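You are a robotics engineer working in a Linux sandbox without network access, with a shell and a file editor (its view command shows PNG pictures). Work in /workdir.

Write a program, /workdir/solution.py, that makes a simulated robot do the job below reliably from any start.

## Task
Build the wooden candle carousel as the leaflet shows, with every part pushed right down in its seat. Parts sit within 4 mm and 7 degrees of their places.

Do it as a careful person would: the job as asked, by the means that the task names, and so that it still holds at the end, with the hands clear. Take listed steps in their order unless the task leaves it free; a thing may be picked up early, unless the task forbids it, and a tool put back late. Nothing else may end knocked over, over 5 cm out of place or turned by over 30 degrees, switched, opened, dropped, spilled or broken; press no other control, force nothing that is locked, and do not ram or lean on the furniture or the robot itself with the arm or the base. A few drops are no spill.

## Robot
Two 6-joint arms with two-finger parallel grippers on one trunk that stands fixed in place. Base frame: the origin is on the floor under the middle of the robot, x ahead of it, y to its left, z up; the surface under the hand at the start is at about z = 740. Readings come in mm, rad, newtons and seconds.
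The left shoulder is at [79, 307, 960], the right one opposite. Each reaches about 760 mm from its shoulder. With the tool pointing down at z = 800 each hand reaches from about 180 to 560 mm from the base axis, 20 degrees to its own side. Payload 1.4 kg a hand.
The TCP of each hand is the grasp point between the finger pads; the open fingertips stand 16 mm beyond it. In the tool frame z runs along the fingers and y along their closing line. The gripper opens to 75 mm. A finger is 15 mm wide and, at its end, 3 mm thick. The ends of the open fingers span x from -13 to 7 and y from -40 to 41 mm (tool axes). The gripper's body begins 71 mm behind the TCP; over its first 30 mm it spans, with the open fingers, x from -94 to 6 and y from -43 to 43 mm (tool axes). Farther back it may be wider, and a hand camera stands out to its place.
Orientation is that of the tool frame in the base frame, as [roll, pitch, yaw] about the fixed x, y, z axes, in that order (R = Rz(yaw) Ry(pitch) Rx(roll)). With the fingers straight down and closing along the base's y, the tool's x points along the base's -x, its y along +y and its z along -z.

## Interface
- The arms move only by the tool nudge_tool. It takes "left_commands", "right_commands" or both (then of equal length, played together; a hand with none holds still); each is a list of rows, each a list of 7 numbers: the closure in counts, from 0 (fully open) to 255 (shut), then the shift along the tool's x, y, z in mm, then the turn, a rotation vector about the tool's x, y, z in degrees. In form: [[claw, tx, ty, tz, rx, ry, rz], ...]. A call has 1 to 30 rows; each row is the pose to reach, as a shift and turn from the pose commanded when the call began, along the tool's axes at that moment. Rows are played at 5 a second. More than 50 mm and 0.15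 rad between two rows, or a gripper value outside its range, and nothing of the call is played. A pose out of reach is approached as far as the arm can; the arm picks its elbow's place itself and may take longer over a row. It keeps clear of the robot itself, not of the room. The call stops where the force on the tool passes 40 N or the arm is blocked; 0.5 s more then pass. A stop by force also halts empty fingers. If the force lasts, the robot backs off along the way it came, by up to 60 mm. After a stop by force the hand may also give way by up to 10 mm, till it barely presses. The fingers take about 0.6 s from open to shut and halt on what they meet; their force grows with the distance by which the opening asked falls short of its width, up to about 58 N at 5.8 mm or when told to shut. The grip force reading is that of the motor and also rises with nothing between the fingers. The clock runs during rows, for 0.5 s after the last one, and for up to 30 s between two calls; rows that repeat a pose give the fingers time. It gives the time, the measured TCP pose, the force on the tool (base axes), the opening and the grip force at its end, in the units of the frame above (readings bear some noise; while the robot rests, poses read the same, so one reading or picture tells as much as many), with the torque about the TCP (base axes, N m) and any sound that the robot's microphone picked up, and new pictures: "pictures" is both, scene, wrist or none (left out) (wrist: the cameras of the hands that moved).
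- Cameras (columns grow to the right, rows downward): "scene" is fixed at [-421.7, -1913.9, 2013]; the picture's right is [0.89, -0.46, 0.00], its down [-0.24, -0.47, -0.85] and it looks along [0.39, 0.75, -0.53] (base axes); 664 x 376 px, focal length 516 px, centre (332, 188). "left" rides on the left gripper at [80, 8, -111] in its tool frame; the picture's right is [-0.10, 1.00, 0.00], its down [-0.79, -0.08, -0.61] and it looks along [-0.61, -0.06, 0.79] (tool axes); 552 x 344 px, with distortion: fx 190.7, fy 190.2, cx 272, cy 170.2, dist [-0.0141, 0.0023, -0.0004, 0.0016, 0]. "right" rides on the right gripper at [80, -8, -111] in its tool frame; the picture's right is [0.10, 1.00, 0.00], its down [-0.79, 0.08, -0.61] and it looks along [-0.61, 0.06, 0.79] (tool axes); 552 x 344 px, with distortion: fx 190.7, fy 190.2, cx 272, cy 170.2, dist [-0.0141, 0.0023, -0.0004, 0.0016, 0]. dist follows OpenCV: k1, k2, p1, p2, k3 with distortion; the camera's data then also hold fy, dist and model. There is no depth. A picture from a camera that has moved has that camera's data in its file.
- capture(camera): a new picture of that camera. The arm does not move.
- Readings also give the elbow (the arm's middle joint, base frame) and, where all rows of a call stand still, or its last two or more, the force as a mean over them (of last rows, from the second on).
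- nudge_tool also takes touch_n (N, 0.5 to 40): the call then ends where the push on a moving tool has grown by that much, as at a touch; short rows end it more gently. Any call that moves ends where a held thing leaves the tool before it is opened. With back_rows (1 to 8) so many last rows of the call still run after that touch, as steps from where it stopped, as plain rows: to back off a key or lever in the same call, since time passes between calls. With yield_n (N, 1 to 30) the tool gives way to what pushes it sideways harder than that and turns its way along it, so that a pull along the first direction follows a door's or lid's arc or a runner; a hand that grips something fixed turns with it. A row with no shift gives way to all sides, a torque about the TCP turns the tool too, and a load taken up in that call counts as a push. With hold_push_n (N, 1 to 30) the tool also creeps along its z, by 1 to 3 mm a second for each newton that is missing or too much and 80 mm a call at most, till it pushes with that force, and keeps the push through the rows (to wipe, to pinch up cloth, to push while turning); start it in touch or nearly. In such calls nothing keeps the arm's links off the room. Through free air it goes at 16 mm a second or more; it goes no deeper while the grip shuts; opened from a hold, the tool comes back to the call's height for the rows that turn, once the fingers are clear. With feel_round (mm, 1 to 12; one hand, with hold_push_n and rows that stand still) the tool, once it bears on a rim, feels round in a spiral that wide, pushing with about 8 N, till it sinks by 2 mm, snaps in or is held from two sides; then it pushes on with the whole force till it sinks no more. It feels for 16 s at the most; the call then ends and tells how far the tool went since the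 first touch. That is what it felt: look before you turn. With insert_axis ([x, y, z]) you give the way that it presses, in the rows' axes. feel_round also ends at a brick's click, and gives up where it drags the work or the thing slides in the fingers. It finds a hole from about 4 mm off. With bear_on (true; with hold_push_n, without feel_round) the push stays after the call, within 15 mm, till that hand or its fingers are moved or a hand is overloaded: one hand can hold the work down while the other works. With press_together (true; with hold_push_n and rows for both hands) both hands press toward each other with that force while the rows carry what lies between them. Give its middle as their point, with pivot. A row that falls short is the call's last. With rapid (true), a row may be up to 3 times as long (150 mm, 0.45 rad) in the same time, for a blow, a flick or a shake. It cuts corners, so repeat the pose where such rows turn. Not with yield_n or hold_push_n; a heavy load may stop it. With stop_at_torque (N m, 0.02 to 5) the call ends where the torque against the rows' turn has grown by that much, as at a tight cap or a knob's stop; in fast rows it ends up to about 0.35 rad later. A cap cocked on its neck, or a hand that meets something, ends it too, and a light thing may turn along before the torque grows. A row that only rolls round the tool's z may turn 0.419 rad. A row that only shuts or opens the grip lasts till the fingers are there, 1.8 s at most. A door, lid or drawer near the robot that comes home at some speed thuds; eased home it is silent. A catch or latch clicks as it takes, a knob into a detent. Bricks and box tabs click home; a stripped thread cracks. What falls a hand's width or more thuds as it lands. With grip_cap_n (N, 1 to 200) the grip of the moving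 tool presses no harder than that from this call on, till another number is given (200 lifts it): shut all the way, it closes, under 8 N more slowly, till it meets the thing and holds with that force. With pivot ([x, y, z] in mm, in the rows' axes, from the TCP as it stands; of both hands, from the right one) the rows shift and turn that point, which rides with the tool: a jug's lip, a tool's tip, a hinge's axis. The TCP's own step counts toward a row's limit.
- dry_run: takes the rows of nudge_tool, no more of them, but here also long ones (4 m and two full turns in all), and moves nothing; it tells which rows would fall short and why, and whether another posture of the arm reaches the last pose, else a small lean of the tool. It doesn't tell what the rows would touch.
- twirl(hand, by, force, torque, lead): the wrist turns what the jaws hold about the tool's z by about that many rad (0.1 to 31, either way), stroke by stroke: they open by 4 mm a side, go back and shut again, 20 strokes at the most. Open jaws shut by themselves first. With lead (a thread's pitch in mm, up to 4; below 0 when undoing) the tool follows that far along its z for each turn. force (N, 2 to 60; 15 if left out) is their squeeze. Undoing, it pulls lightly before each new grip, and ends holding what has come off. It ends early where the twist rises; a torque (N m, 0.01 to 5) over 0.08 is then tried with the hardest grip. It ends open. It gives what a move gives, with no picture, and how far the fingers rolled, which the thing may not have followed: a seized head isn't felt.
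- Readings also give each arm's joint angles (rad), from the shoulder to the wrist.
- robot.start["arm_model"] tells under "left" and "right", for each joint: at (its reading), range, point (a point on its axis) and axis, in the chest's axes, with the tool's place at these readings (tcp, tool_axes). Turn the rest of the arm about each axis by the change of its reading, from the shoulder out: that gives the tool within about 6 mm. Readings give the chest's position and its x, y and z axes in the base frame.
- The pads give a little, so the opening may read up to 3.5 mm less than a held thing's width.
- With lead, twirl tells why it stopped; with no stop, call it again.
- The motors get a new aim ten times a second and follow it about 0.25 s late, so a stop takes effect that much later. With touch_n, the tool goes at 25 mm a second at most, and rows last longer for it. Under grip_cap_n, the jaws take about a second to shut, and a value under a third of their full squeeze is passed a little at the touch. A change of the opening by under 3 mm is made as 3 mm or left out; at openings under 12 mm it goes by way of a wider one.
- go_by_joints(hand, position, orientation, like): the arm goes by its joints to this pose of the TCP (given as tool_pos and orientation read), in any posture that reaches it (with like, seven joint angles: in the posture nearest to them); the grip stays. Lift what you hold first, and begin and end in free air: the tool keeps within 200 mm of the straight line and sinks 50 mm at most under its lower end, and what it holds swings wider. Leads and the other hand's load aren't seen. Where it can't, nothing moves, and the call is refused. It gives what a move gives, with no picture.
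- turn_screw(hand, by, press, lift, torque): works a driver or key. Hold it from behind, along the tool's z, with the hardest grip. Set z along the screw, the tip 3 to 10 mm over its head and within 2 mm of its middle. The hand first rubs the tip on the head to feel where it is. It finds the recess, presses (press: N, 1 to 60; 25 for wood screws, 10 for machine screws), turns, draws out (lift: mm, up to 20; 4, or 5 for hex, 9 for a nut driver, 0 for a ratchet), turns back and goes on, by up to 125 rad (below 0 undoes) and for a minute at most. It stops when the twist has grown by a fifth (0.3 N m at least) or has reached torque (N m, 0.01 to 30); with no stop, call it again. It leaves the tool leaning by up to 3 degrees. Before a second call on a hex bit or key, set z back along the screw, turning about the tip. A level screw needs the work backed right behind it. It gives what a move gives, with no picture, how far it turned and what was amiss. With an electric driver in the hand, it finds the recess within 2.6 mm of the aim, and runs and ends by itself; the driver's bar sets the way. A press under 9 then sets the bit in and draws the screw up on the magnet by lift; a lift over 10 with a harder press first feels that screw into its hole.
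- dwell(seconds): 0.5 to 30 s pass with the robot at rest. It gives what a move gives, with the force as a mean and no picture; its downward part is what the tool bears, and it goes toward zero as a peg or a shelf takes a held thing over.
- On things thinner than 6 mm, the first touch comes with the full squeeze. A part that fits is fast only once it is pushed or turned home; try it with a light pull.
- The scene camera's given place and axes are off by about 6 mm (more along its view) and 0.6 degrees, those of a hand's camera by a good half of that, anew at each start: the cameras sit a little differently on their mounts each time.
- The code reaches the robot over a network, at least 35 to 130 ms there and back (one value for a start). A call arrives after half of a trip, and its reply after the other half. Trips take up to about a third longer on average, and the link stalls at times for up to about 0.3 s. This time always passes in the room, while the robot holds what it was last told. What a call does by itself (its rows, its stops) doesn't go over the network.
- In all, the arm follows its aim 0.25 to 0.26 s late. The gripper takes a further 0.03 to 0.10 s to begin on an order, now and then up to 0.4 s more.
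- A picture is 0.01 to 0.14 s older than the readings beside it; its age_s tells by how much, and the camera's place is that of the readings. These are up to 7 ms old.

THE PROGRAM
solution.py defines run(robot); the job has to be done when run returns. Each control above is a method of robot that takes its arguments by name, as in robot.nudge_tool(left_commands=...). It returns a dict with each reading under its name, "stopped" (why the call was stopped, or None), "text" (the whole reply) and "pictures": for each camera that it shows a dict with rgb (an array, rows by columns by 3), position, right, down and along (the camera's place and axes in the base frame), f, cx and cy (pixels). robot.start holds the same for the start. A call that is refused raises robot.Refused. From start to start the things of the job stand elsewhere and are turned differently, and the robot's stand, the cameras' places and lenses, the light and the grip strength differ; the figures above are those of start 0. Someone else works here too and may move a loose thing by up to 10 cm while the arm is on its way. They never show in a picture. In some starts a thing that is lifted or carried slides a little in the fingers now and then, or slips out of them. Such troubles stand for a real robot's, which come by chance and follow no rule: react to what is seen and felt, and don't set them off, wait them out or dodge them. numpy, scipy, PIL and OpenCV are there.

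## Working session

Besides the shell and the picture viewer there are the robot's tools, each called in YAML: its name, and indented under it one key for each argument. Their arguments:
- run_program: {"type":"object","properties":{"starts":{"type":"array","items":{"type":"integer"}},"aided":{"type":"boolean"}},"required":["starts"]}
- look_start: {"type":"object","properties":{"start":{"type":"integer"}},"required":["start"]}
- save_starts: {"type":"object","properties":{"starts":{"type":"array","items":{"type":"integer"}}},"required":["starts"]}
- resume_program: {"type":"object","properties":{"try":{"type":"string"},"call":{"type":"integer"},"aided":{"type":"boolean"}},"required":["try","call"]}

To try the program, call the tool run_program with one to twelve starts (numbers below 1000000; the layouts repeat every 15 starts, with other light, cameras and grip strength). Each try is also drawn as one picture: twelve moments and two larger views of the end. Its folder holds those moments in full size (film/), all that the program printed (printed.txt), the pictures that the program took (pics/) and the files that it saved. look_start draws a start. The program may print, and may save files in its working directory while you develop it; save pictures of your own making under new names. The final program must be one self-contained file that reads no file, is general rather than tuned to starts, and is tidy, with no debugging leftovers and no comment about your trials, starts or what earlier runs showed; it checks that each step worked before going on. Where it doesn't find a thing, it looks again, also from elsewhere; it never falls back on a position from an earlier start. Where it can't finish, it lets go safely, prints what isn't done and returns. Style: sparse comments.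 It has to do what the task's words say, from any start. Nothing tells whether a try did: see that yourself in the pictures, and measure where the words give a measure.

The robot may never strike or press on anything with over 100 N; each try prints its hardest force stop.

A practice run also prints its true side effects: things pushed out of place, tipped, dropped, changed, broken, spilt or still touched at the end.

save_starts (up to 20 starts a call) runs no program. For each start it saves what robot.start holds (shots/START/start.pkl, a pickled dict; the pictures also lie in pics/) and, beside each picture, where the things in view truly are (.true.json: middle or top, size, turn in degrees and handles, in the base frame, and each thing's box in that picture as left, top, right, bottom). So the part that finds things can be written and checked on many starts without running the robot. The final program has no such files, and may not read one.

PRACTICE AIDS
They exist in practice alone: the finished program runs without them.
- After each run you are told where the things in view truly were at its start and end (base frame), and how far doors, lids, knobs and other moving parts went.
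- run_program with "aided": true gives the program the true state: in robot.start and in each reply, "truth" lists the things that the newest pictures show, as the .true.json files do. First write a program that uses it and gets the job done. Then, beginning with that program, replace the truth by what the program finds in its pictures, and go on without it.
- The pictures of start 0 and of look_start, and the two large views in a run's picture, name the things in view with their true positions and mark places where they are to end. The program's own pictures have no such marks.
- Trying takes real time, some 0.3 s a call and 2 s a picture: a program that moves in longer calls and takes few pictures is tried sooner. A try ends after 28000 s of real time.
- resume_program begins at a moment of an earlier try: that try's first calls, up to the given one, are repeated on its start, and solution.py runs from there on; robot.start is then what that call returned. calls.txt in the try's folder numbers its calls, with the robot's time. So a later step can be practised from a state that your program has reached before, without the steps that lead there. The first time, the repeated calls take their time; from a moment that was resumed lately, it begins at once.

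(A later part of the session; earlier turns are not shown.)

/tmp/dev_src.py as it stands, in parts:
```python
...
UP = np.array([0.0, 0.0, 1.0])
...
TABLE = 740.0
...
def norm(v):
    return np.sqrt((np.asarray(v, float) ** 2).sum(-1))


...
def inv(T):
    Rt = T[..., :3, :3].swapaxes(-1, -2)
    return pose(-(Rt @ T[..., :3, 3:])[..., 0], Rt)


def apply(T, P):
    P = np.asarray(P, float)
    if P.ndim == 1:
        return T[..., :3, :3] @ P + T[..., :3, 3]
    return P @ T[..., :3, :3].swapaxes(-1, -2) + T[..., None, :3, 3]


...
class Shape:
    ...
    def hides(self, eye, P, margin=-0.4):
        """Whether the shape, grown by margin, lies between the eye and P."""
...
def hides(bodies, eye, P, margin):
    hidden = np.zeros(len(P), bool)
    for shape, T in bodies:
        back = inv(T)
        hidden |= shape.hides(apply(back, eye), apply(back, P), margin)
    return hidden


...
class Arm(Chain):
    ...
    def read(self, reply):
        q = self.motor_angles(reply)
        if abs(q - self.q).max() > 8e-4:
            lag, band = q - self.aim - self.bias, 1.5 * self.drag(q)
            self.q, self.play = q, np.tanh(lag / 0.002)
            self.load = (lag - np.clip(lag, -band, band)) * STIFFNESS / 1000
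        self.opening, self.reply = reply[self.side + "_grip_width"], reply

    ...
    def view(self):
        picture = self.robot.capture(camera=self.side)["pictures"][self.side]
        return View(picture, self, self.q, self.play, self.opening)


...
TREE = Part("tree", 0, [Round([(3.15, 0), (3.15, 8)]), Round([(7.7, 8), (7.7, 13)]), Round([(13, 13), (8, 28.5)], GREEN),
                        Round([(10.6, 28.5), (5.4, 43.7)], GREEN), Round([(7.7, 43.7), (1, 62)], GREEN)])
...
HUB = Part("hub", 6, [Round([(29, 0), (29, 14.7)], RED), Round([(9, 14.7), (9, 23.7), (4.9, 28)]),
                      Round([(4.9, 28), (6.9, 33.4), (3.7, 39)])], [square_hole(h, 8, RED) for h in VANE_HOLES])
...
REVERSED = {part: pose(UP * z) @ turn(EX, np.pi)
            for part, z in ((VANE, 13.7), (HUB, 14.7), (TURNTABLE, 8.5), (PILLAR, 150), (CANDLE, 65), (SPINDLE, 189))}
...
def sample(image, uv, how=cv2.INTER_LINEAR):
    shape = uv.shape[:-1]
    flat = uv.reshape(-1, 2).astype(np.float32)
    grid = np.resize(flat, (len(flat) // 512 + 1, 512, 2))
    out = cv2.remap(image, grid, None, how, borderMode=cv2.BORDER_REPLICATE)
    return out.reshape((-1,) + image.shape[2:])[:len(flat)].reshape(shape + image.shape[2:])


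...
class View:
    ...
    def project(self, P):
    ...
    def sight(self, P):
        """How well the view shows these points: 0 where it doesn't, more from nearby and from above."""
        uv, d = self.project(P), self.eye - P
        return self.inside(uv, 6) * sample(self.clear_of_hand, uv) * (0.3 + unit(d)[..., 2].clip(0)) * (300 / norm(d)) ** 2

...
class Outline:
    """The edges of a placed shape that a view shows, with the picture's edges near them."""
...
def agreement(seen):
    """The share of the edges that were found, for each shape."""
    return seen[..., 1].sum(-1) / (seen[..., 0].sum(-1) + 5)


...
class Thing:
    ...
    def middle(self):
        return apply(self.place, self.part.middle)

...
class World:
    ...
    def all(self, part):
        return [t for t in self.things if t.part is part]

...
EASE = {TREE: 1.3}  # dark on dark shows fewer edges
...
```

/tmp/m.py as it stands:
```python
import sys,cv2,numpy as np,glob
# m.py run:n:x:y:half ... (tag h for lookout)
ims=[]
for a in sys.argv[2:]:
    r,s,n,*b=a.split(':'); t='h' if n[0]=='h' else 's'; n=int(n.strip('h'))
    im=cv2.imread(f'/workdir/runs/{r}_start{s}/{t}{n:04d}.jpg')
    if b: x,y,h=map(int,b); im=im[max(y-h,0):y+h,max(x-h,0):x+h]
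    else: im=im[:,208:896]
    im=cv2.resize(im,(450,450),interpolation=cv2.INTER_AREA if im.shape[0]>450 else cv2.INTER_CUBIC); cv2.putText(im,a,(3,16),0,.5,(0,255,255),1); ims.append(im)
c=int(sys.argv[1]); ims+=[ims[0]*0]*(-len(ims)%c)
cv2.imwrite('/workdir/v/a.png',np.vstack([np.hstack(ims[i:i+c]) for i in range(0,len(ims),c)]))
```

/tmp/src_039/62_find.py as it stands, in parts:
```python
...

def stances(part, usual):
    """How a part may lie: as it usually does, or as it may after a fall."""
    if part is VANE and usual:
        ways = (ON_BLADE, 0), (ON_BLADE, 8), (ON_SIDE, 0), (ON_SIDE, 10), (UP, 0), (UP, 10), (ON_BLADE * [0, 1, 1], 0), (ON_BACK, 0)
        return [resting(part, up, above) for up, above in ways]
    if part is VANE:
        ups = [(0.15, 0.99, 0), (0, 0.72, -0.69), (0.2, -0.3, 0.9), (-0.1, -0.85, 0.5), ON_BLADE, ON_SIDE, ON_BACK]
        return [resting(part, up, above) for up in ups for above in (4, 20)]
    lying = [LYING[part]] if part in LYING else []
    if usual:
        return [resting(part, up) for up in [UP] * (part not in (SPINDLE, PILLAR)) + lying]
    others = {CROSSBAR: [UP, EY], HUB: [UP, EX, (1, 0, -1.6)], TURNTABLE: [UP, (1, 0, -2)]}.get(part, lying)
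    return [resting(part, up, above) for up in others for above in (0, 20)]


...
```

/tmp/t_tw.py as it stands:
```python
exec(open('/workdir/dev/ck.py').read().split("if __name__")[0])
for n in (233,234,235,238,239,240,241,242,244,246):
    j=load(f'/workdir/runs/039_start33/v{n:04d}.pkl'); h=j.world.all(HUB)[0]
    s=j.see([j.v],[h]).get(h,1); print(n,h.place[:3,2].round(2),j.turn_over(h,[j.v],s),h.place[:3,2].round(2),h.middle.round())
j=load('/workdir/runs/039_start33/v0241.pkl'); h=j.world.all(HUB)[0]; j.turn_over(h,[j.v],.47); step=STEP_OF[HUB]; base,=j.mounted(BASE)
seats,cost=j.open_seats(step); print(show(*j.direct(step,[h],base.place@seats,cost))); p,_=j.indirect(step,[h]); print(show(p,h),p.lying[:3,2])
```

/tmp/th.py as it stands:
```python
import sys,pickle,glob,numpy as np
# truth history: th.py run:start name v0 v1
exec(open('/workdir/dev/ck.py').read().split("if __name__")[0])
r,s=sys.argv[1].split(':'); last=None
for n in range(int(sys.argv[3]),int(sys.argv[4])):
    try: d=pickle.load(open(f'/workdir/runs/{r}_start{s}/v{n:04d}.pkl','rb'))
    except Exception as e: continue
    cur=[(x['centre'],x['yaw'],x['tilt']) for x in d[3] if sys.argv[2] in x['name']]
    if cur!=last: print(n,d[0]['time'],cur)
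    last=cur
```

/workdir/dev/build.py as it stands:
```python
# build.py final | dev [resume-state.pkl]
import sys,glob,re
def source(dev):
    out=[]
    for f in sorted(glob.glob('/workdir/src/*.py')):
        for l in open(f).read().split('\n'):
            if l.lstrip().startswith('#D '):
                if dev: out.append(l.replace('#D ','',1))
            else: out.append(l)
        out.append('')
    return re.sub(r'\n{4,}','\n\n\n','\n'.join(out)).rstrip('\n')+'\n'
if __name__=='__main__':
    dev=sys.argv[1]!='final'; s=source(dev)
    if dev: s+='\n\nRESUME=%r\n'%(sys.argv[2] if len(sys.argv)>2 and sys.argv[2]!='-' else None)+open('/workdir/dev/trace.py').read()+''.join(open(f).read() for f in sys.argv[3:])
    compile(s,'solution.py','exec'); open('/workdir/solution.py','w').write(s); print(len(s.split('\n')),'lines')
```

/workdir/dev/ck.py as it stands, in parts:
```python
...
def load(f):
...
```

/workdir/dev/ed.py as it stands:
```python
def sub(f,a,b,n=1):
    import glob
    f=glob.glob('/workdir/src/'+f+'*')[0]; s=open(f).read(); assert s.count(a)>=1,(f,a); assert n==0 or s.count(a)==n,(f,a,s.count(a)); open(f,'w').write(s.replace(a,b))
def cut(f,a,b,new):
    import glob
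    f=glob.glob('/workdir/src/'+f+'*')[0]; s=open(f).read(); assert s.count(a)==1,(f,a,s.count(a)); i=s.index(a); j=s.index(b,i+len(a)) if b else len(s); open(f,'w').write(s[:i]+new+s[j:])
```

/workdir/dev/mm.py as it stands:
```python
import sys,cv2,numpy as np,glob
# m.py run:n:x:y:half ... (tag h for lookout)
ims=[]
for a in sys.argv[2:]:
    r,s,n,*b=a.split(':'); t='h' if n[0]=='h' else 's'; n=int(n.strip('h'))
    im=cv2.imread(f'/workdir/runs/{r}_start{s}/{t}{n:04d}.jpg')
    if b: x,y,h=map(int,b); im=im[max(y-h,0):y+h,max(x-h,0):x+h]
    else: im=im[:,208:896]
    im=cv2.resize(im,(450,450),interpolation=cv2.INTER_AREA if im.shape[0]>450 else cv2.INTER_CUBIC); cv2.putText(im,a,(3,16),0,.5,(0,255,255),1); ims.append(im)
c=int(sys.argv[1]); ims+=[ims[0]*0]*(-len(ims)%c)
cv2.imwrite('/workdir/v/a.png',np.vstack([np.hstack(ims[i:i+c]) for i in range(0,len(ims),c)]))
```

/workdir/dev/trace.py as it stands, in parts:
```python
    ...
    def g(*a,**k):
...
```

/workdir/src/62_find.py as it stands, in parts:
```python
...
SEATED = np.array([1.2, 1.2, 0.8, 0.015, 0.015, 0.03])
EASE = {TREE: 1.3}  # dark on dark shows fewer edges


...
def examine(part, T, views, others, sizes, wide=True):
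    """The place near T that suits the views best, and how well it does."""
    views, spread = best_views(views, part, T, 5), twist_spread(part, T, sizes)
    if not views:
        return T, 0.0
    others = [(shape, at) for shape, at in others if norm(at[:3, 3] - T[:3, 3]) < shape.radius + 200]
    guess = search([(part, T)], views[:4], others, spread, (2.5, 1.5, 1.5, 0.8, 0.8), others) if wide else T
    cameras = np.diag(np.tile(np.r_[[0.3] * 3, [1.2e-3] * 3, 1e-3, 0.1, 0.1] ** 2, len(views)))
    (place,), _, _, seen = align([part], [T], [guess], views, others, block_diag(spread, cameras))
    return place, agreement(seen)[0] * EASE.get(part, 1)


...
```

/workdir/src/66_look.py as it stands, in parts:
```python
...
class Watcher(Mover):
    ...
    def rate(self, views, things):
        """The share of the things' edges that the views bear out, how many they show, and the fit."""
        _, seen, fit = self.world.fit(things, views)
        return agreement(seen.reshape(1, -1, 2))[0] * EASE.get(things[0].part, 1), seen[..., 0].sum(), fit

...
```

```bash
cd /workdir && cat src/70_handle.py src/80_job.py
```

```text
# ---------------------------------------------------------------- handling

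GRIP = {TREE: 30, VANE: 50}
SHUT_TIPS = np.array([(x, y, 16) for x in (-4, 5.5) for y in (-2, 2)])


class Handler(Watcher):
    """Takes things, sets them down and turns them."""

    def approach(self, arm, T, point, focus=None, opening=None):
        """Goes near T, and looks whether all is still as it was."""
        self.travel(arm, self.vantage(arm, T, arm.opening if opening is None else opening))
        if opening is not None and abs(opening - arm.opening) > 1:
            arm.grip(opening)
        self.check(arm, point, focus)

    def grasp(self, plan, thing, force, rise=0):
        """Closes the fingers on the thing."""
        arm, planned, opening = plan.arm, thing.place, opening_for(plan.width)
        #D note("grasp", thing.part.name, show(plan, thing))
        for near in (False, True):
            if near:
                self.travel(arm, thing.place @ plan.grasp @ BACK)
                self.check(arm, thing.middle, thing)
            else:
                self.approach(arm, planned @ plan.grasp @ BACK, thing.middle, thing, opening)
            T = thing.place @ plan.grasp
            if (norm(offset(thing.place, planned) * [1, 1, 1, 50, 50, 50]) > 15
                    or crowding(Room(self.world, arm, [thing]), T[None], np.array([opening - 1]), rise, 2)[0] == np.inf):
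                raise Trouble("the grasp doesn't suit")
        for depth, step in ((-7, 12), (0, 3)):
            arm.move(arm.line(T @ pose([0, 0, depth]), step))
            arm.home_in(ORIGIN, apply(T, [0, 0, depth]), 0, 0.7)
        #D note("  at grasp", offset(inv(thing.place) @ arm.place, plan.grasp) * [1, 1, 1, 57, 57, 57])
        arm.grip(0, force, 6)
        #D note("  width", arm.opening, "of", round(plan.width, 1))
        if arm.opening < 0.5 * plan.width - 1.5 or arm.opening > plan.width + 7:
            self.let_go(arm, opening)
            if thing.holder is None:
                self.study(thing)
            else:
                self.world.loosen(thing, *sway(thing))
            raise Trouble("the fingers missed")

    def let_go(self, arm, opening):
        arm.relax()
        arm.grip(opening, None, 2)
        arm.move(arm.line(arm.place @ BACK, 10))

    def take(self, plan, thing, rise=RISE):
        """Takes the thing, lifts it and sees how it lies in the hand."""
        arm, world = plan.arm, self.world
        self.grasp(plan, thing, GRIP.get(thing.part, 43), rise)
        lifted = shifted(thing.place @ plan.grasp, UP * rise)
        world.hand_over(thing, arm)
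        thing.seat, thing.width = None, arm.opening
        as_it_lay = shifted(thing.local, -EY * apply(thing.local, plan.grasp[:3, 3])[1])
        thing.local = squared(thing.part, as_it_lay, arm.opening)
        askew = norm(offset(thing.local, as_it_lay)[3:])
        world.loosen(thing, [1, 0.3, 1, 0.04, 0.04, 0.04] + askew * np.array([3, 0, 3, 0.1, 0.3, 0.1]), plan.grasp[:3, 3])
        if rise:
            arm.move(arm.line(lifted, 10))
        views = [arm.view()]
        if askew > 0.1:
            self.track(views, thing, *sway(thing), [thing.local, as_it_lay])
        score = self.see(views, [thing]).get(thing, 1)
        #D note("  in hand", offset(inv(thing.local), plan.grasp) * [1, 1, 1, 57, 57, 57], arm.opening)
        if score < 0.25 or arm.opening < thing.width - 5:
            raise Trouble("the thing isn't in the hand as it should be")

    def goal_costs(self, arm, thing, goals, step=None, least=0.035):
        """What it costs to bring the thing, as it lies in the hand, to each of the goals."""
        cost = stretch(arm, goals @ inv(thing.local), least)
        k = np.nonzero(np.isfinite(cost))[0]
        cost[k] += arrival(Room(self.world, arm), step, goals[k], inv(thing.local), np.full(len(k), thing.width), 3)
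        return cost

    def set_down(self, arm, thing, wish=None):
        """Sets the thing on a free spot of the table, if it can on the one that the plan wishes."""
        let_go, lying, cost = free_spots(Room(self.world, arm), thing, inv(thing.local)[None], 2500)
        cost += norm((let_go - (wish.goal if wish else thing.place))[:, :2, 3]) / 80
        if wish:
            let_go, lying, cost = np.r_[[wish.goal], let_go], np.r_[[wish.lying], lying], np.r_[-4, cost]
        cost += self.goal_costs(arm, thing, let_go)
        if not np.isfinite(cost).any():
            raise Trouble("no place to set it down")
        let_go, lying = let_go[cost.argmin()], lying[cost.argmin()]
        #D note("set down", thing.part.name, let_go[:3, 3], round(cost.min(), 1))
        self.approach(arm, shifted(let_go, UP * 25) @ inv(thing.local), let_go[:3, 3])
        self.travel(arm, shifted(let_go, UP * 25) @ inv(thing.local))
        T = let_go @ inv(thing.local)
        T = shifted(T, UP * max(0, 1 - Room.fingertips(T[None], opening_for(thing.width))[0]))
        arm.move(arm.line(shifted(T, UP * 5), 8))
        arm.lower(ORIGIN, T[2, 3] - 0.5, 3)
        self.lay(thing, shifted(lying, (thing.place - let_go)[:3, 3] * [1, 1, 0]))
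        self.let_go(arm, opening_for(thing.width))
        self.check(arm, thing.middle, thing)

    def spin(self, wheel, handle, angle):
        """Turns the turntable or the hub, by as much of the angle as one swing allows."""
        grasps, riders = Grasps(handle.part), [t for t in self.world.things if t.rides_on(wheel)]
        for swing in np.clip(angle, -1.3, 1.3) * np.array([1, 0.6, 0.3]):
            best, stages = Plan(), handle.place @ turn(UP, swing * np.array([0.33, 0.67, 1]))
            for room, bare in zip(self.rooms([handle]), self.rooms([handle] + riders)):
                k, cost = grasps.at(room, handle.place, False, 0)
                steep = (grasps.poses[k, 2, 2] < -0.33) | (handle.part is SPINDLE)
                cost += np.where((abs(grasps.poses[k, 2, 1]) < 0.01) & (grasps.width[k] < 20) & steep, 0, np.inf)
                cost += stretch(room.arm, stages[:, None] @ grasps.poses[k], 0.05).max(0)
                some = cheapest(cost, 100)
                k, cost = k[some], cost[some]
                cost += np.max([crowding(bare, T @ grasps.poses[k], opening_for(grasps.width[k]), 0) for T in stages], 0)
                if len(k) and cost.min() < best.cost:
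                    best = Plan(room.arm, grasps, k[cost.argmin()], stages[-1], 0, cost.min())
            if best.arm:
                break
        else:
            raise Trouble("no way to turn it")
        arm, before = best.arm, wheel.local
        self.grasp(best, handle, 15)
        turns = turn(UP, np.linspace(0, swing, int(abs(swing) / 0.08) + 2)[1:])
        axis, start = pose(apply(handle.place, [0, 0, best.grasp[2, 3]])), arm.place
        try:
            arm.move(list(arm.solve(axis @ turns @ inv(axis) @ start, 2)[0]))
        except Stopped:
            arm.sync()
        wheel.local = before @ turn(UP, offset(arm.place, start)[5])
        self.let_go(arm, opening_for(best.width))
        self.world.loosen(wheel, [0, 0, 0, 0, 0, 0.1])
        self.see([arm.view()], self.world.all(BASE) + self.world.all(SPINDLE) + riders)
        #D note("  spun", round(swing / DEG), offset(wheel.local, before) * [1, 1, 1, 57, 57, 57])

    def strain(self, P):
        """How hard it is for each arm to work at these places."""
        return np.array([(np.maximum(norm(P[..., :2] - arm.points[0, :2]) - 430, 0) / 85) ** 2 for arm in self.arms])

    def draw_near(self, base):
        """Slides the bare base by its bearing to where both arms can work on it well."""
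        rooms, start, n = self.rooms([base]), base.place[:3, 3], 4000
        ends = np.c_[RANDOM.uniform(325, 520, n), RANDOM.uniform(-250, 250, n), np.full(n, start[2])]
        bends = start + (ends - start) * RANDOM.uniform(0, 1, (n, 1)) + RANDOM.normal(0, 40, (n, 3)) * [1, 1, 0]
        tracks = np.concatenate([np.linspace(0 * ends + start, bends, 12), np.linspace(bends, ends, 12)])
        gaps = cKDTree(floor_plan(rooms[0])).query(tracks)[0] - BASE.radius
        cost = self.strain(ends).sum(0) + penalty(gaps[-1], 12, 50) + norm(np.diff(tracks, axis=0)).sum(0) / 300
        cost += penalty(gaps.min(0) - min(gaps[0, 0], 12), -2, 0) + np.where(tracks[..., 0].min(0) < 300, np.inf, 0)
        k = cheapest(np.where(cost < self.strain(start).sum() - 0.3, cost, np.inf), 20, 0)
        plan = carry_plan(rooms, base, shifted(base.place, ends[k] - start), cost[k] * 3) if len(k) else Plan()
        #D note("base", show(plan, base), cost[k[:1]], self.strain(start))
        if not plan.arm:
            return
        arm, k = plan.arm, k[plan.index]
        self.grasp(plan, base, 45)
        self.world.hand_over(base, arm)
        base.width, grip = arm.opening, shifted(arm.place, -start)
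        try:
            for corner in (start + UP * 8, bends[k] + UP * 8, ends[k] + UP * 8, ends[k]):
                arm.move(arm.line(shifted(grip, corner), 10))
        finally:
            self.lay(base, pose([*base.place[:2, 3], start[2]]) @ turn(UP, np.arctan2(*base.place[1::-1, 0])))
            self.let_go(arm, opening_for(plan.width))
        self.check(arm, base.middle, base)

    def drag_plan(self, thing):
        """The best way to draw a low thing to a handier place with a fingertip: cost, arm, tool pose, tip and shift."""
        part, place, n = thing.part, thing.place, 3000
        P = apply(place, coarse(part, 2.5))

        def depth(points):
            return -part.distance(apply(inv(place), points))

        rim = np.array([EX, -EX, EY, -EY])
        P = P[(depth(P[:, None] + 3.5 * rim - 1.2 * UP).min(1) > 0) & (depth(P + 4 * UP) < -3.3) & (P[:, 2] < TABLE + 22)]
        best = np.inf, None
        if not len(P):
            return best
        P, rooms = P[RANDOM.integers(len(P), size=n)], self.rooms([thing])
        shifts = turn(UP, np.sort(RANDOM.uniform(0, 2 * np.pi, n)))[:, :3, 0] * RANDOM.uniform(30, 140, (n, 1))
        gaps = np.array([least_gap(part, shifted(place, shifts * t), floor_plan(rooms[0])) for t in np.linspace(0, 1, 7)])
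        hardship = [self.strain(thing.middle + shifts * t).min(0) + (FAR - gaps[-t]) / 10 for t in (0, 1)]
        cost = hardship[1] + abs(np.cross(P - thing.middle, unit(shifts))[:, 2]) / 15 + norm(shifts) / 100
        cost += 1.5 * (depth(P[:, None] + 7 * rim - 1.2 * UP) < 0).sum(1)
        tips_over = depth(P + 0.8 * (P[:, 2:] - TABLE) * unit(shifts) - 1.2 * UP) < 0
        cost[tips_over | (hardship[1] > hardship[0] - 0.5) | (gaps[1:].min(0) < np.minimum(gaps[0] - 1, 5))] = np.inf
        cost[(thing.middle + shifts)[:, 0] < 260] = np.inf
        for room, full in zip(rooms, self.rooms()):
            k = np.repeat(cheapest(cost, 300), 20)
            heading = np.arctan2(*(thing.middle - room.arm.points[0])[1::-1]) + RANDOM.normal(0, 0.4, len(k))
            T = aimed(heading, RANDOM.uniform(0.2, 1.05, len(k))) @ turn(UP, RANDOM.uniform(-2, 2, len(k)))
            tips = SHUT_TIPS[(T[:, 2, :3] @ SHUT_TIPS.T).argmin(1)]
            T = shifted(T @ pose(-tips), P[k])
            total = cost[k] + stretch(room.arm, T, 0.08) + stretch(room.arm, shifted(T, shifts[k]), 0.08)
            some = cheapest(total, 300)
            k, T, tips, total, shut = k[some], T[some], tips[some], total[some], np.zeros(len(some))
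            total += tightness(full, shifted(T, UP * 8), shut, 0)
            total += np.max([crowding(room, shifted(T, shifts[k] * t), shut, 25) for t in (0, 0.33, 0.67, 1)], 0)
            if len(k) and total.min() < best[0]:
                j = total.argmin()
                best = total[j], room.arm, T[j], tips[j], shifts[k[j]]
        return best

    def drag(self, thing, arm, T, tip, shift):
        planned, above = thing.place, pose(UP * 25)
        #D note("drag", thing.part.name, arm.side, thing.middle, shift, "tilt", np.arccos(-T[2, 2]) / DEG)
        self.approach(arm, above @ T, thing.middle, thing, 0)
        self.travel(arm, above @ T)
        self.check(arm, thing.middle, thing)
        if norm(thing.middle - apply(planned, thing.part.middle)) > 12:
            raise Trouble("the thing has moved")
        T = shifted(T, apply(thing.place @ inv(planned) @ T, tip) - apply(T, tip))
        arm.move(arm.line(shifted(T, UP * 5), 8))
        arm.home_in(tip, apply(T, tip), 4, 0.8)
        arm.feel_down(tip, apply(T, tip)[2] - np.array([0, 2, 4]))
        poses = shifted(T, np.r_[[ORIGIN] * 2, np.linspace(ORIGIN, shift, int(norm(shift) / 7) + 2), [shift]])
        forces = [-2 * UP, -4 * UP, -4 * UP] + [1.6 * unit(shift) - 4 * UP] * (len(poses) - 3)
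        arm.follow(arm.solve(poses, 2)[0], (apply(poses, tip), forces))
        self.lay(thing, shifted(thing.place, (apply(arm.place, tip) - apply(T, tip)) * [1, 1, 0]))
        arm.relax()
        arm.move(arm.line(above @ arm.place, 10))
        self.get_clear(arm)
        arm.grip(45)
        self.study(thing)


# ---------------------------------------------------------------- the job

GOOD, FAIR = 5, 9
PATIENCE = 44


class Job(Fitter):
    """Works through the leaflet."""

    def __init__(self, robot):
        arms = [Arm(robot, side) for side in SIDES]
        arms[0].other, arms[1].other = arms[::-1]
        super().__init__(arms, None)
        self.effort, self.given_up, self.settled = collections.Counter(), set(), False

    def start(self):
        views = survey(self.arms)
        for arm in self.arms:
            arm.cast = colour_cast([view for view in views if view.chain is arm])
        self.world = World(self.arms, calibrate(self.arms, views))
        self.take_stock(views)

    def loose(self, part):
        return [t for t in self.world.all(part) if t.seat is None]

    def burdens(self, thing):
        """The loose things that lie on this one."""
        raised = inv(shifted(thing.place, np.outer([5, 12, 20, 30], UP)))
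        return [t for t in self.world.things if t is not thing and t.seat is None and t.part not in (BASE, RACK, BOARD)
                and norm(t.middle - thing.middle) < t.part.radius + thing.part.radius + 30
                and thing.part.gap(apply(raised @ t.place, coarse(t.part, 2.5))).min() < 0]

    def any_way_round(self, step):
        """The part's seats for every turn of the turntable or hub that holds it."""
        base, = self.mounted(BASE)
        if step.holder is BASE:
            seats, cost = self.open_seats(step) if self.free_seats(step) else (step.seats[0] @ step.turns, np.zeros(len(step.turns)))
            return base.place @ seats, cost
        wheel = STEP_OF[step.holder]
        goals = ((base.place @ wheel.seats[0] @ wheel.turns[::2] @ step.seats[0])[:, None] @ step.turns[::2]).reshape(-1, 4, 4)
        return goals, np.zeros(len(goals))

    def best_of(self, things, planner, enough):
        """The cheapest plan for one of the things."""
        best = Plan(), None
        for thing in things:
            best = min(best, (planner(thing), thing), key=lambda b: b[0].cost + (b[1].failures * 1.5 if b[1] else 0))
            if best[0].cost < enough:
                break
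        return best

    def direct(self, step, things, goals, cost, ignored=()):
        return self.best_of(things, lambda t: carry_plan(self.rooms([t, *ignored]), t, goals, cost, step), GOOD - 1)

    def indirect(self, step, things, ignored=()):
        goals, cost = self.any_way_round(step)
        riders = self.mounted(step.part) if step.holder is not BASE else []
        return self.best_of(things, lambda t: fetch_plan(self.rooms([t, *ignored]), self.rooms([t, *ignored, *riders]), t, goals, cost), 12)

    def fetch(self, plan, thing):
        thing.failures += 0.5
        self.take(plan, thing)
        self.set_down(plan.arm, thing, plan)

    def clear_away(self, things):
        for thing in things:
            plan, _ = self.indirect(STEP_OF[thing.part], [thing])
            if plan.arm:
                return self.fetch(plan, thing) or True

    def advance(self, step):
        """Does the next thing that brings a part of this step nearer to its seat."""
        holder, = self.mounted(step.holder)
        loose = self.loose(step.part)
        for thing in loose:
            if self.entered_seat(thing, step) is not None:
                plan = carry_plan(self.rooms([thing]), thing, thing.place[None], 0)
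                if plan.arm:
                    self.take(plan, thing, 0)
                    return self.seat(thing, step)
        free = sorted((t for t in loose if not self.burdens(t)), key=lambda t: t.failures + t.middle[0] / 500)
        if not free and self.clear_away(self.burdens(loose[0])):
            return
        free = free or loose
        seats, cost = self.open_seats(step)
        plan, thing = self.direct(step, free, holder.place @ seats, cost)
        #D note("direct", show(plan, thing))
        riders = self.mounted(step.part) if step.holder is not BASE else []
        if plan.cost > GOOD and step.holder is not BASE:
            spun, _ = self.direct(step, free, *self.any_way_round(step), riders)
            #D note("spun", show(spun, _))
            if spun.cost < min(plan.cost - 2, FAIR):
                bearing = [np.arctan2(*(inv(holder.place) @ T)[1::-1, 3]) for T in [spun.goal, *holder.place @ seats]]
                angle = min(wrap(bearing[0] - np.array(bearing[1:])), key=abs)
                if abs(angle) > 0.15:
                    return self.spin(holder, holder if step.holder is HUB else self.mounted(SPINDLE)[0], angle)
        if plan.cost > FAIR + 4 * (thing.failures if thing else 0):
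            detour, other = self.indirect(step, free)
            #D note("fetch", show(detour, other))
            if detour.arm and detour.cost < plan.cost + 8:
                return self.fetch(detour, other)
        if plan.arm:
            thing.failures += 1
            self.take(plan, thing)
            return self.seat(thing, step)
        self.make_room(step, free)

    def make_room(self, step, things):
        """Where no grasp suits: looks closer, drags one of the things nearer or clears a neighbour away."""
        for thing in things:
            if not thing.studied:
                return self.study(thing)
        for thing in things:
            cost, *plan = self.drag_plan(thing)
            if cost < np.inf:
                return self.drag(thing, *plan)
        others = [t for t in self.world.things if t.seat is None and t.part in STEP_OF and 0 < norm(t.middle - things[0].middle) < 170]
        others = sorted(others, key=lambda t: norm(t.middle - things[0].middle))[:4]
        if not self.clear_away([t for t in others if self.indirect(step, things[:1], [t])[0].arm] or others[:2]):
            raise Trouble("no grasp")

    def recover(self, step, trouble):
        """Gets both arms clear, and deals with what a hand holds or has lost."""
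        for arm in self.arms:
            arm.sync()
        for arm in self.arms:
            thing = self.held(arm)
            if thing is None:
                if arm.claw == 255 and arm.opening > 2:
                    self.let_go(arm, opening_for(arm.opening))
                self.get_clear(arm)
            elif self.has_lost(arm) or self.see([arm.view()], [thing]).get(thing, 1) < 0.15 and arm.opening < 2.5:
                self.world.put(thing, shifted(thing.place, UP * (TABLE + 10 - thing.middle[2])), ON_TABLE)
                self.get_clear(arm)
                self.look_for(thing, [], reach=220, fallen=True)
            elif isinstance(trouble, Caught):
                self.put_down_anywhere(arm)
            elif isinstance(trouble, Unfit) or thing.retries > 2 or not step or thing.part is not step.part or not self.mounted(BASE):
                thing.retries = 0
                self.get_clear(arm)
                self.set_down(arm, thing)
            else:
                thing.retries += 1
                self.seat(thing, step)

    def next_step(self):
        """The first step that isn't done and can be."""
        for step in STEPS:
            if step.part.name not in self.given_up and self.free_seats(step):
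                if all(part is step.part or part is BASE or not self.free_seats(STEP_OF[part]) for part in step.guides):
                    return step

    def inspect(self):
        """Looks from two sides whether all that was seated is still there."""
        for base in self.mounted(BASE):
            for arm in self.arms:
                T = self.viewpoint(arm, base.middle + UP * 90, 0, TABLE + 200)
                if T is not None:
                    self.travel(arm, T)
                    self.check(arm, base.middle)

    def build(self):
        trouble = None
        while True:
            step = self.next_step()
            stage = step and (step.part.name, len(self.free_seats(step)))
            self.effort[stage] += 1
            if self.effort[stage] > PATIENCE:
                if step is None:
                    return
                self.given_up.add(step.part.name)
                continue
            try:
                if trouble or any(map(self.held, self.arms)):
                    last, trouble = trouble, None
                    self.recover(step, last)
                elif step is None:
                    self.inspect()
                    if self.next_step() is None:
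                        return
                elif not self.mounted(BASE) or not self.loose(step.part):
                    self.effort[stage] += 4
                    self.search_table()
                elif step.part is SPINDLE and self.effort[stage] < 8 and not self.settled:
                    self.draw_near(*self.mounted(BASE))
                    self.settled = True
                else:
                    self.advance(step)
            except (Trouble, Stopped, ValueError, IndexError) as error:
                #D note("TROUBLE", repr(error) if not isinstance(error, (ValueError, IndexError)) else traceback.format_exc())
                trouble = error
            #D self.checkpoint()

    def put_down_anywhere(self, arm):
        """Lowers what the hand holds until it is about to touch, and lets go."""
        thing = self.held(arm)
        Q, slack = arm.solve(shifted(arm.place, np.outer(np.arange(0, 400, 4), -UP)))
        free = np.cumprod((self.room(arm).gaps(Q, arm.opening, thing) > 0) & (slack > 0.01)).sum()
        if free:
            arm.move(list(Q[:free]))
        self.world.hand_over(thing, None)
        self.let_go(arm, opening_for(thing.width))

    def finish(self):
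        """Takes the hands clear and tells what isn't done."""
        for arm in self.arms * 2:
            with contextlib.suppress(Trouble, Stopped):
                if self.held(arm):
                    self.put_down_anywhere(arm)
                self.get_clear(arm)
                self.park(arm)
        missing = [f"{step.part.name} ({len(self.free_seats(step))})" for step in STEPS if self.free_seats(step)]
        print("Not done: " + ", ".join(missing) if missing else "The carousel is built.")


def run(robot):
    job = Job(robot)
    try:
        job.start()
    except Stopped as error:
        return print("Nothing is done: the arms can't look over the table:", error)
    try:
        job.build()
    finally:
        job.finish()
```

```bash
cd /workdir && export OMP_NUM_THREADS=1 OPENBLAS_NUM_THREADS=1 && cat > /tmp/t_hubpics.py <<'E'
exec(open('/workdir/dev/ck.py').read().split("if __name__")[0])
import glob
ims=[]
for run in ('039_start33','039_start29','039_start41'):
    fs=sorted(glob.glob(f'/workdir/runs/{run}/v*.pkl'))
    got=[]
    for f in fs[len(fs)*55//100::6]:
        j=load(f); hs=j.world.all(HUB)
        if not hs: continue
        h=hs[0]; v=j.v
        P=apply(h.place,np.array([0,0,22.]))
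        if v.sight(P[None])[0]>0:
            got.append((norm(P-v.eye),v,P))
    got.sort(key=lambda g:g[0])
    for d,v,P in got[:8:2]:
        c=v.project(P[None])[0].astype(int); r=int(45*190/d)
        im=cv2.getRectSubPix(np.ascontiguousarray(v.rgb[...,::-1]),(2*r,2*r),(float(c[0]),float(c[1])))
        ims.append(cv2.resize(im,(330,330),interpolation=cv2.INTER_CUBIC))
cv2.imwrite('/workdir/v/a.png',np.vstack([np.hstack(ims[k:k+4]) for k in range(0,len(ims)-3,4)]))
E
timeout 500 python3 /tmp/t_hubpics.py | cat; echo done
```

```text
done
```

View /workdir/v/a.png

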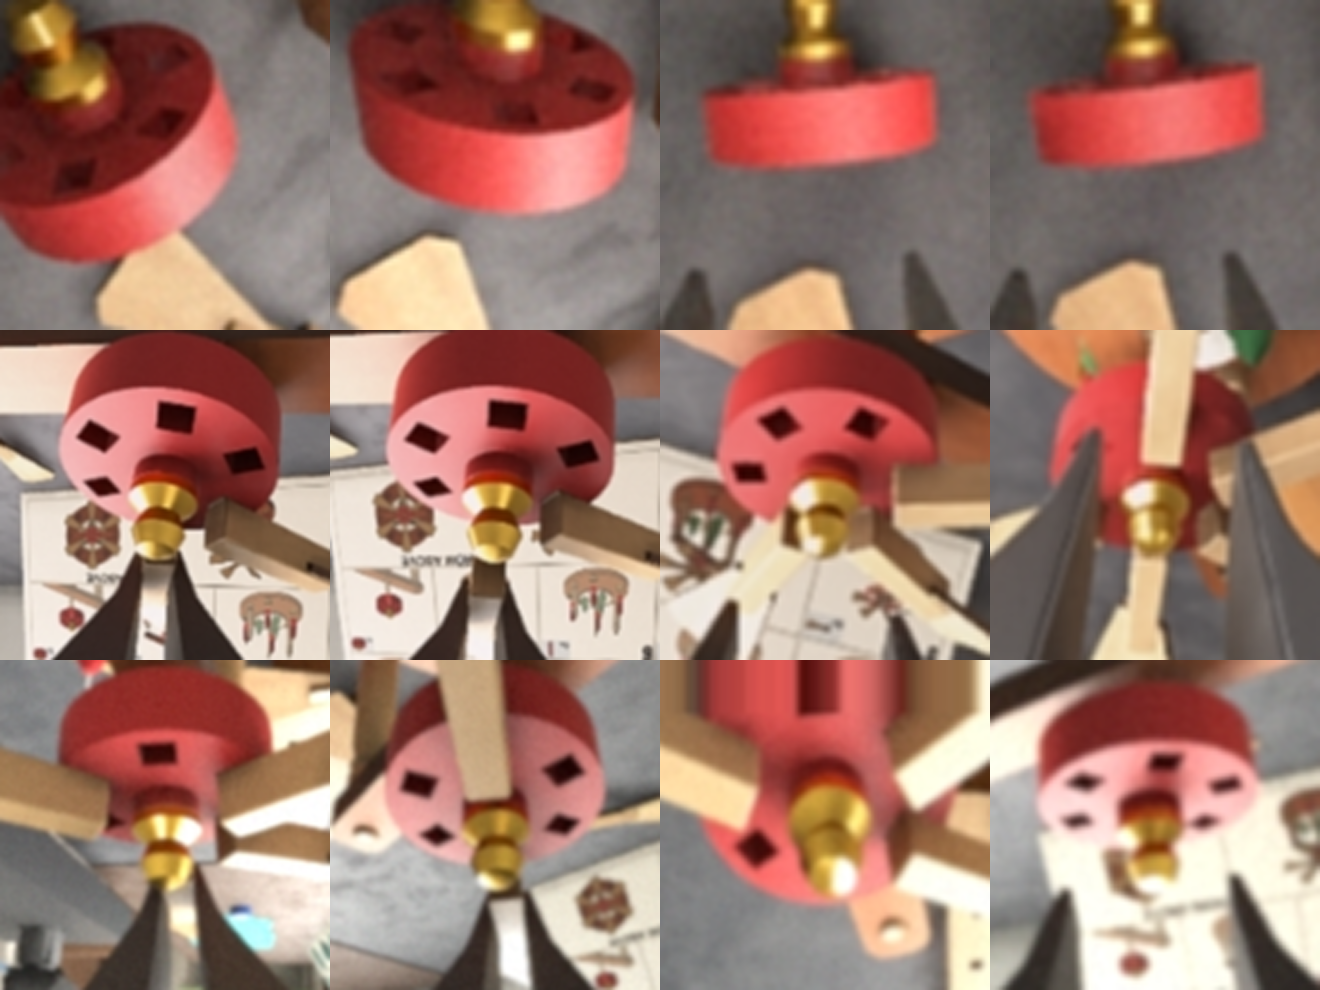

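```bash
cd /workdir && export OMP_NUM_THREADS=1 OPENBLAS_NUM_THREADS=1 && grep -n "EASE" src/*.py && python3 - <<'E'
exec(open('/workdir/dev/ed.py').read())
sub('62','''EASE = {TREE: 1.3}  # dark on dark shows fewer edges
''','''

def ease(part, T, views):
    """What the share of found edges counts for. Dark trees show few. A hub on its rim is told by the brass of its knob."""
    if part is HUB and abs(T[2, 2]) < 0.5 and T[2, 3] < TABLE + 40:
        P = apply(T, np.outer([25, 30, 35, -10, -15, -20], UP))
        brass = np.mean([sample(view.colours, view.project(P)) @ [1, 0, 0, 0, -1] * (view.sight(P) > 0) for view in views], 0) / 255
        return 1 + 0.5 * np.clip(brass[:3].mean() - brass[3:].mean(), -1, 1)
    return 1.3 if part is TREE else 1
''')
sub('62','agreement(seen)[0] * EASE.get(part, 1)','agreement(seen)[0] * ease(part, place, views)')
sub('66','EASE.get(things[0].part, 1)','ease(*things[0].body, views)')
E
grep -n "EASE" src/*.py; python3 dev/build.py dev - && timeout 500 python3 /tmp/t_tw.py | cat
```

```text
src/62_find.py:8:EASE = {TREE: 1.3}  # dark on dark shows fewer edges
src/62_find.py:143:    return place, agreement(seen)[0] * EASE.get(part, 1)
src/66_look.py:38:        return agreement(seen.reshape(1, -1, 2))[0] * EASE.get(things[0].part, 1), seen[..., 0].sum(), fit
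3232 lines
   0.0     see#1 v hub 0.11
   0.0   twin hub 0.11 -0.04
   0.0     see#2 v hub 0.36
   0.0   twin hub 0.36 0.86
   0.0     see#3 v hub 0.77
   0.0   twin hub 0.77 0.41
   0.0     see#4 v hub 0.69
   0.0   twin hub 0.69 0.39
   0.0     see#5 v hub 0.20
   0.0   twin hub 0.2 0.67
   0.0     see#6 v hub 0.31
   0.0   twin hub 0.31 0.57
   0.0     see#7 v hub 0.24
   0.0   twin hub 0.24 0.69
   0.0     see#8 v hub 0.22
   0.0   twin hub 0.22 0.66
   0.0     see#9 v hub 0.17
   0.0   twin hub 0.17 0.7
   0.0     see#10 v hub 0.21
   0.0   twin hub 0.21 0.64
   0.0   twin hub 0.47 0.69
233 [-0.1  0.6 -0.8] False [-0.1  0.6 -0.8] [747. 234. 757.]
234 [ 0.8 -0.5  0. ] True [-0.8  0.5 -0. ] [723. 232. 768.]
235 [ 0.9 -0.5  0. ] False [ 0.9 -0.5  0. ] [744. 218. 768.]
238 [-0. -1. -0.] False [-0. -1. -0.] [314.  51. 769.]
239 [-0. -1. -0.] True [-0.  1.  0.] [314.  75. 769.]
240 [ 0. -1. -0.] True [-0.  1. -0.] [314.  75. 769.]
241 [ 0. -1. -0.] True [-0.  1.  0.] [314.  75. 769.]
242 [ 0. -1. -0.] True [-0.  1.  0.] [314.  75. 769.]
244 [ 0. -1. -0.] True [-0.  1.  0.] [314.  76. 769.]
246 [-0. -1. -0.] True [-0.  1.  0.] [314.  75. 769.]
right c3.0 w18 at [  3. -11.  26.] tilt 31->82 from [314.  55. 769.] to [468. -98. 912.]
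left c3.1 w18 at [ 5. -5. 34.] tilt 59->30 from [314.  55. 769.] to [313. 110. 740.] [0. 0. 1.]
```

```bash
cd /workdir && export OMP_NUM_THREADS=1 OPENBLAS_NUM_THREADS=1 && python3 /tmp/th.py 039:33 hub 230 246 | cat;  python3 dev/mm.py 4 039:33:234 039:33:235 039:33:238 039:33:239 | cat
```

```text
230 1215.9 [([731.0, 227.0, 769.0], -122.0, 90)]
236 1270.6 [([729.0, 227.0, 802.0], -123.0, 90)]
237 1276.7 [([308.0, 115.0, 868.0], -177.0, 91)]
238 1285.4 [([321.0, 73.0, 769.0], -179.0, 90)]
243 1330.5 [([321.0, 73.0, 769.0], -180.0, 90)][ WARN:0@0.009] global loadsave.cpp:275 findDecoder imread_('/workdir/runs/039_start33/s0234.jpg'): can't open/read file: check file path/integrity
Traceback (most recent call last):
  File "/workdir/dev/mm.py", line 8, in <module>
    else: im=im[:,208:896]
             ~~^^^^^^^^^^^
TypeError: 'NoneType' object is not subscriptable
```

```bash
cd /workdir && export OMP_NUM_THREADS=1 OPENBLAS_NUM_THREADS=1 && cat > /tmp/t_tw3.py <<'E'
exec(open('/workdir/dev/ck.py').read().split("if __name__")[0])
ims=[]
for n in (232,233,234,235,236,237,238,239):
    j=load(f'/workdir/runs/039_start33/v{n:04d}.pkl'); h=j.world.all(HUB)[0]; v=j.v
    o=Outline(v,HUB,h.place,[])
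    c=v.project(h.middle[None])[0].astype(int); r=60
    im=cv2.resize(cv2.getRectSubPix(np.ascontiguousarray(v.rgb[...,::-1]),(2*r,2*r),(float(c[0]),float(c[1]))),None,fx=3,fy=3,interpolation=cv2.INTER_CUBIC)
    for p in o.uv: cv2.circle(im,tuple(((p-c+r)*3).astype(int)),1,(0,255,0),-1)
    cv2.putText(im,f"{n} {ease(HUB,h.place,[v]):.2f}",(5,20),0,.6,(255,255,0),2)
    ims.append(im)
cv2.imwrite('/workdir/v/a.png',np.vstack([np.hstack(ims[:4]),np.hstack(ims[4:])]))
E
python3 /tmp/t_tw3.py | cat
```

```text
(no output)
```

View /workdir/v/a.png

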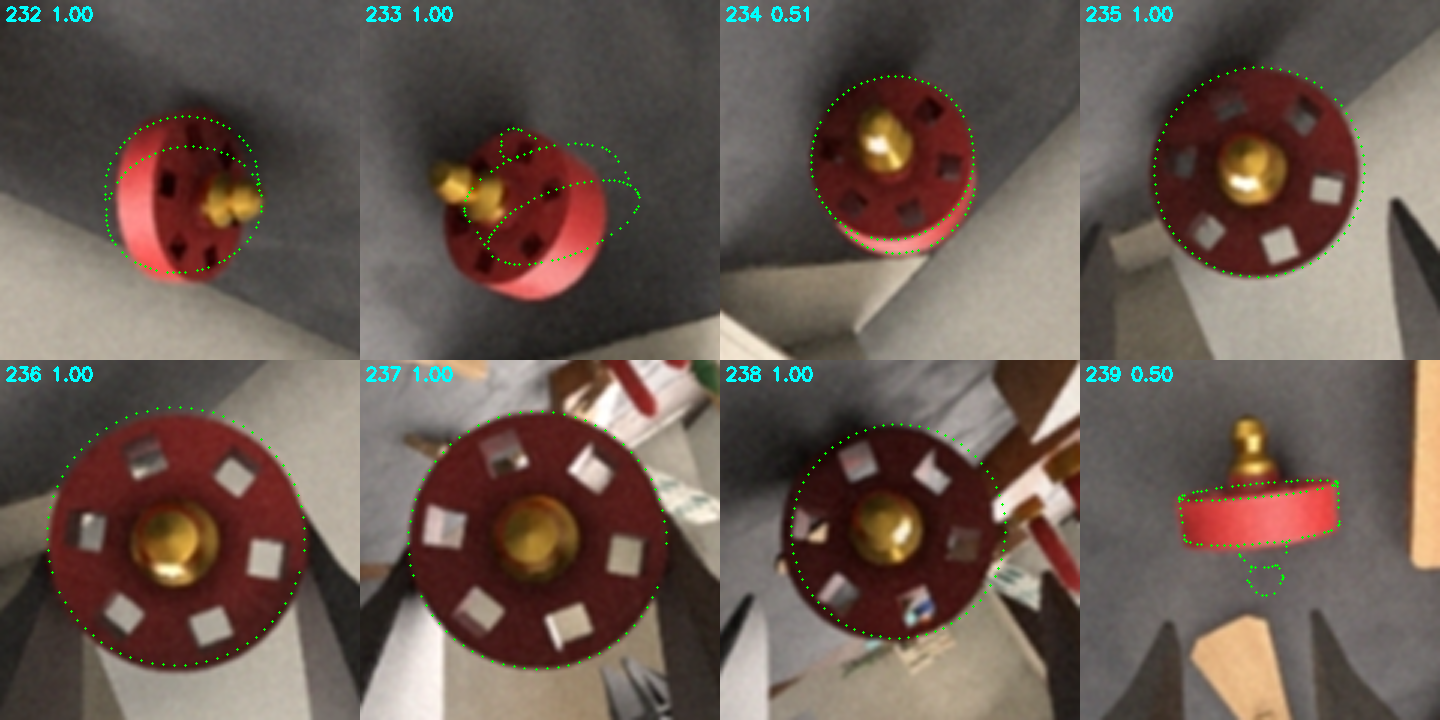

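```bash
cd /workdir && export OMP_NUM_THREADS=1 OPENBLAS_NUM_THREADS=1 && grep -n "def hides" -A14 src/05_shape.py | sed -n 1,80p; grep -n "class Shape" -A22 src/05_shape.py
```

```text
123:    def hides(self, eye, P, margin=-0.4):
124-        """Whether the shape, grown by margin, lies between the eye and P."""
125-        hidden = np.zeros(len(P), bool)
126-        d = P - eye
127-        t = np.clip(d @ (self.middle - eye) / (d * d).sum(1), 0, 1)
128-        near = np.nonzero(norm(eye + d * t[:, None] - self.middle) < self.radius + margin + 1)[0]
129-        d = np.ascontiguousarray(d[near].T, np.float32)
130-        for s in self.solids if len(near) else ():
131-            slope = s[:, :3] @ d
132-            cross = (margin - s[:, 3] - s[:, :3] @ eye).astype(np.float32)[:, None] / np.where(slope == 0, 1e-9, slope)
133-            hidden[near] |= np.where(slope < 0, cross, 0).max(0, initial=0) < np.where(slope >= 0, cross, 1).min(0, initial=1)
134-        return hidden
135-
136-    def outline(self, eye):
137-        """Edges as seen from eye: place, direction, outward, colour, kind (0 outline, 1 hole's rim, 2 crease)."""
--
176:def hides(bodies, eye, P, margin):
177-    hidden = np.zeros(len(P), bool)
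178-    for shape, T in bodies:
179-        back = inv(T)
180-        hidden |= shape.hides(apply(back, eye), apply(back, P), margin)
181-    return hidden
89:class Shape:
90-    """A union of convex solids, with the rims of its holes."""
91-
92-    def __init__(self, solids, holes=()):
93-        self.solids = [np.concatenate(s.planes).astype(np.float32) for s in solids]
94-        self.hulls = [s.corners for s in solids]
95-        self.corners = np.concatenate(self.hulls)
96-        self.middle = (self.corners.min(0) + self.corners.max(0)) / 2
97-        self.radius = norm(self.corners - self.middle).max()
98-        self.flanks = np.concatenate([np.zeros((0, 7))] + [f for s in solids for f in s.flanks])
99-        edges = np.concatenate([e for s in solids for e in s.edges] + list(holes))
100-        self.edges = edges[self.distance(edges[:, :3]) > -0.4]
101-        surface = np.concatenate([p for s in solids for p in s.surface] + [self.corners])
102-        self.surface = thinned(surface[self.distance(surface) > -0.4], 2.5)
103-
104-    def distance(self, P):
105-        """How far P lies outside, at the least."""
106-        flat = np.ascontiguousarray(P.reshape(-1, 3).T, np.float32)
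107-        return np.min([(s[:, :3] @ flat + s[:, 3:]).max(0) for s in self.solids], 0).reshape(P.shape[:-1])
108-
109-    @functools.cached_property
110-    def field(self):
111-        cell = max(1.0, self.radius / 50)
```

```bash
cd /workdir && export OMP_NUM_THREADS=1 OPENBLAS_NUM_THREADS=1 && python3 - <<'E'
exec(open('/workdir/dev/ed.py').read())
cut('62','def ease(part','def stances','''def brass(T, view):
    """How much the view shows brass, and not bare table, where a hub at T has its knob."""
    knob = HUB.surface[HUB.surface[:, 2] > 23]
    P = apply(T, knob)
    shown = (view.sight(P) > 0) & ~HUB.hides(apply(inv(T), view.eye), knob)
    return np.mean(sample(view.colours, view.project(P)) @ [1, 0, 0, 0, -1] * shown) / 80


def ease(part, T, views):
    """What the share of found edges counts for. Dark trees show few. A hub on its rim is told by its knob."""
    if part is HUB and abs(T[2, 2]) < 0.5 and T[2, 3] < TABLE + 40:
        return 1 + 0.5 * np.clip(np.mean([brass(T, view) - brass(T @ REVERSED[HUB], view) for view in views]), -1, 1)
    return 1.3 if part is TREE else 1


''')
E
sed -n 1,30p src/62_find.py; python3 dev/build.py dev - && timeout 500 python3 /tmp/t_tw.py | cat
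```

```text
# ---------------------------------------------------------------- finding things

CELL = 2.0
LEVELS = np.array([1, 7, 13, 19, 25, 31, 38, 46, 56])
WORKPLACE = (180, -860), (860, 860)
SEATED = np.array([1.2, 1.2, 0.8, 0.015, 0.015, 0.03])


def brass(T, view):
    """How much the view shows brass, and not bare table, where a hub at T has its knob."""
    knob = HUB.surface[HUB.surface[:, 2] > 23]
    P = apply(T, knob)
    shown = (view.sight(P) > 0) & ~HUB.hides(apply(inv(T), view.eye), knob)
    return np.mean(sample(view.colours, view.project(P)) @ [1, 0, 0, 0, -1] * shown) / 80


def ease(part, T, views):
    """What the share of found edges counts for. Dark trees show few. A hub on its rim is told by its knob."""
    if part is HUB and abs(T[2, 2]) < 0.5 and T[2, 3] < TABLE + 40:
        return 1 + 0.5 * np.clip(np.mean([brass(T, view) - brass(T @ REVERSED[HUB], view) for view in views]), -1, 1)
    return 1.3 if part is TREE else 1


def stances(part, usual):
    """How a part may lie: as it usually does, or as it may after a fall."""
    if part is VANE and usual:
        ways = (ON_BLADE, 0), (ON_BLADE, 8), (ON_SIDE, 0), (ON_SIDE, 10), (UP, 0), (UP, 10), (ON_BLADE * [0, 1, 1], 0), (ON_BACK, 0)
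        return [resting(part, up, above) for up, above in ways]
    if part is VANE:
3238 lines
   0.0     see#1 v hub 0.11
   0.0   twin hub 0.11 -0.04
   0.0     see#2 v hub 0.35
   0.0   twin hub 0.35 0.87
   0.0     see#3 v hub 0.39
   0.0   twin hub 0.39 0.62
   0.0     see#4 v hub 0.35
   0.0   twin hub 0.35 0.58
   0.0     see#5 v hub 0.20
   0.0   twin hub 0.2 0.66
   0.0     see#6 v hub 0.24
   0.0   twin hub 0.24 0.63
   0.0     see#7 v hub 0.24
   0.0   twin hub 0.24 0.69
   0.0     see#8 v hub 0.22
   0.0   twin hub 0.22 0.66
   0.0     see#9 v hub 0.17
   0.0   twin hub 0.17 0.7
   0.0     see#10 v hub 0.21
   0.0   twin hub 0.21 0.64
   0.0   twin hub 0.47 0.68
233 [-0.1  0.6 -0.8] False [-0.1  0.6 -0.8] [747. 234. 757.]
234 [ 0.8 -0.5  0. ] True [-0.8  0.5 -0. ] [723. 232. 768.]
235 [ 0.9 -0.5  0. ] True [-0.8  0.5 -0. ] [723. 231. 768.]
238 [-0. -1. -0.] True [-0.  1.  0.] [314.  75. 768.]
239 [-0. -1. -0.] True [-0.  1.  0.] [313.  75. 769.]
240 [ 0. -1. -0.] True [-0.  1. -0.] [314.  75. 769.]
241 [ 0. -1. -0.] True [-0.  1.  0.] [314.  75. 769.]
242 [ 0. -1. -0.] True [-0.  1.  0.] [314.  75. 769.]
244 [ 0. -1. -0.] True [-0.  1.  0.] [314.  76. 769.]
246 [-0. -1. -0.] True [0. 1. 0.] [314.  75. 769.]
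right c3.0 w18 at [  3. -11.  26.] tilt 31->82 from [314.  55. 769.] to [468. -98. 912.]
left c3.3 w18 at [ 5. -5. 34.] tilt 59->30 from [314.  55. 769.] to [291. 113. 740.] [0. 0. 1.]
```

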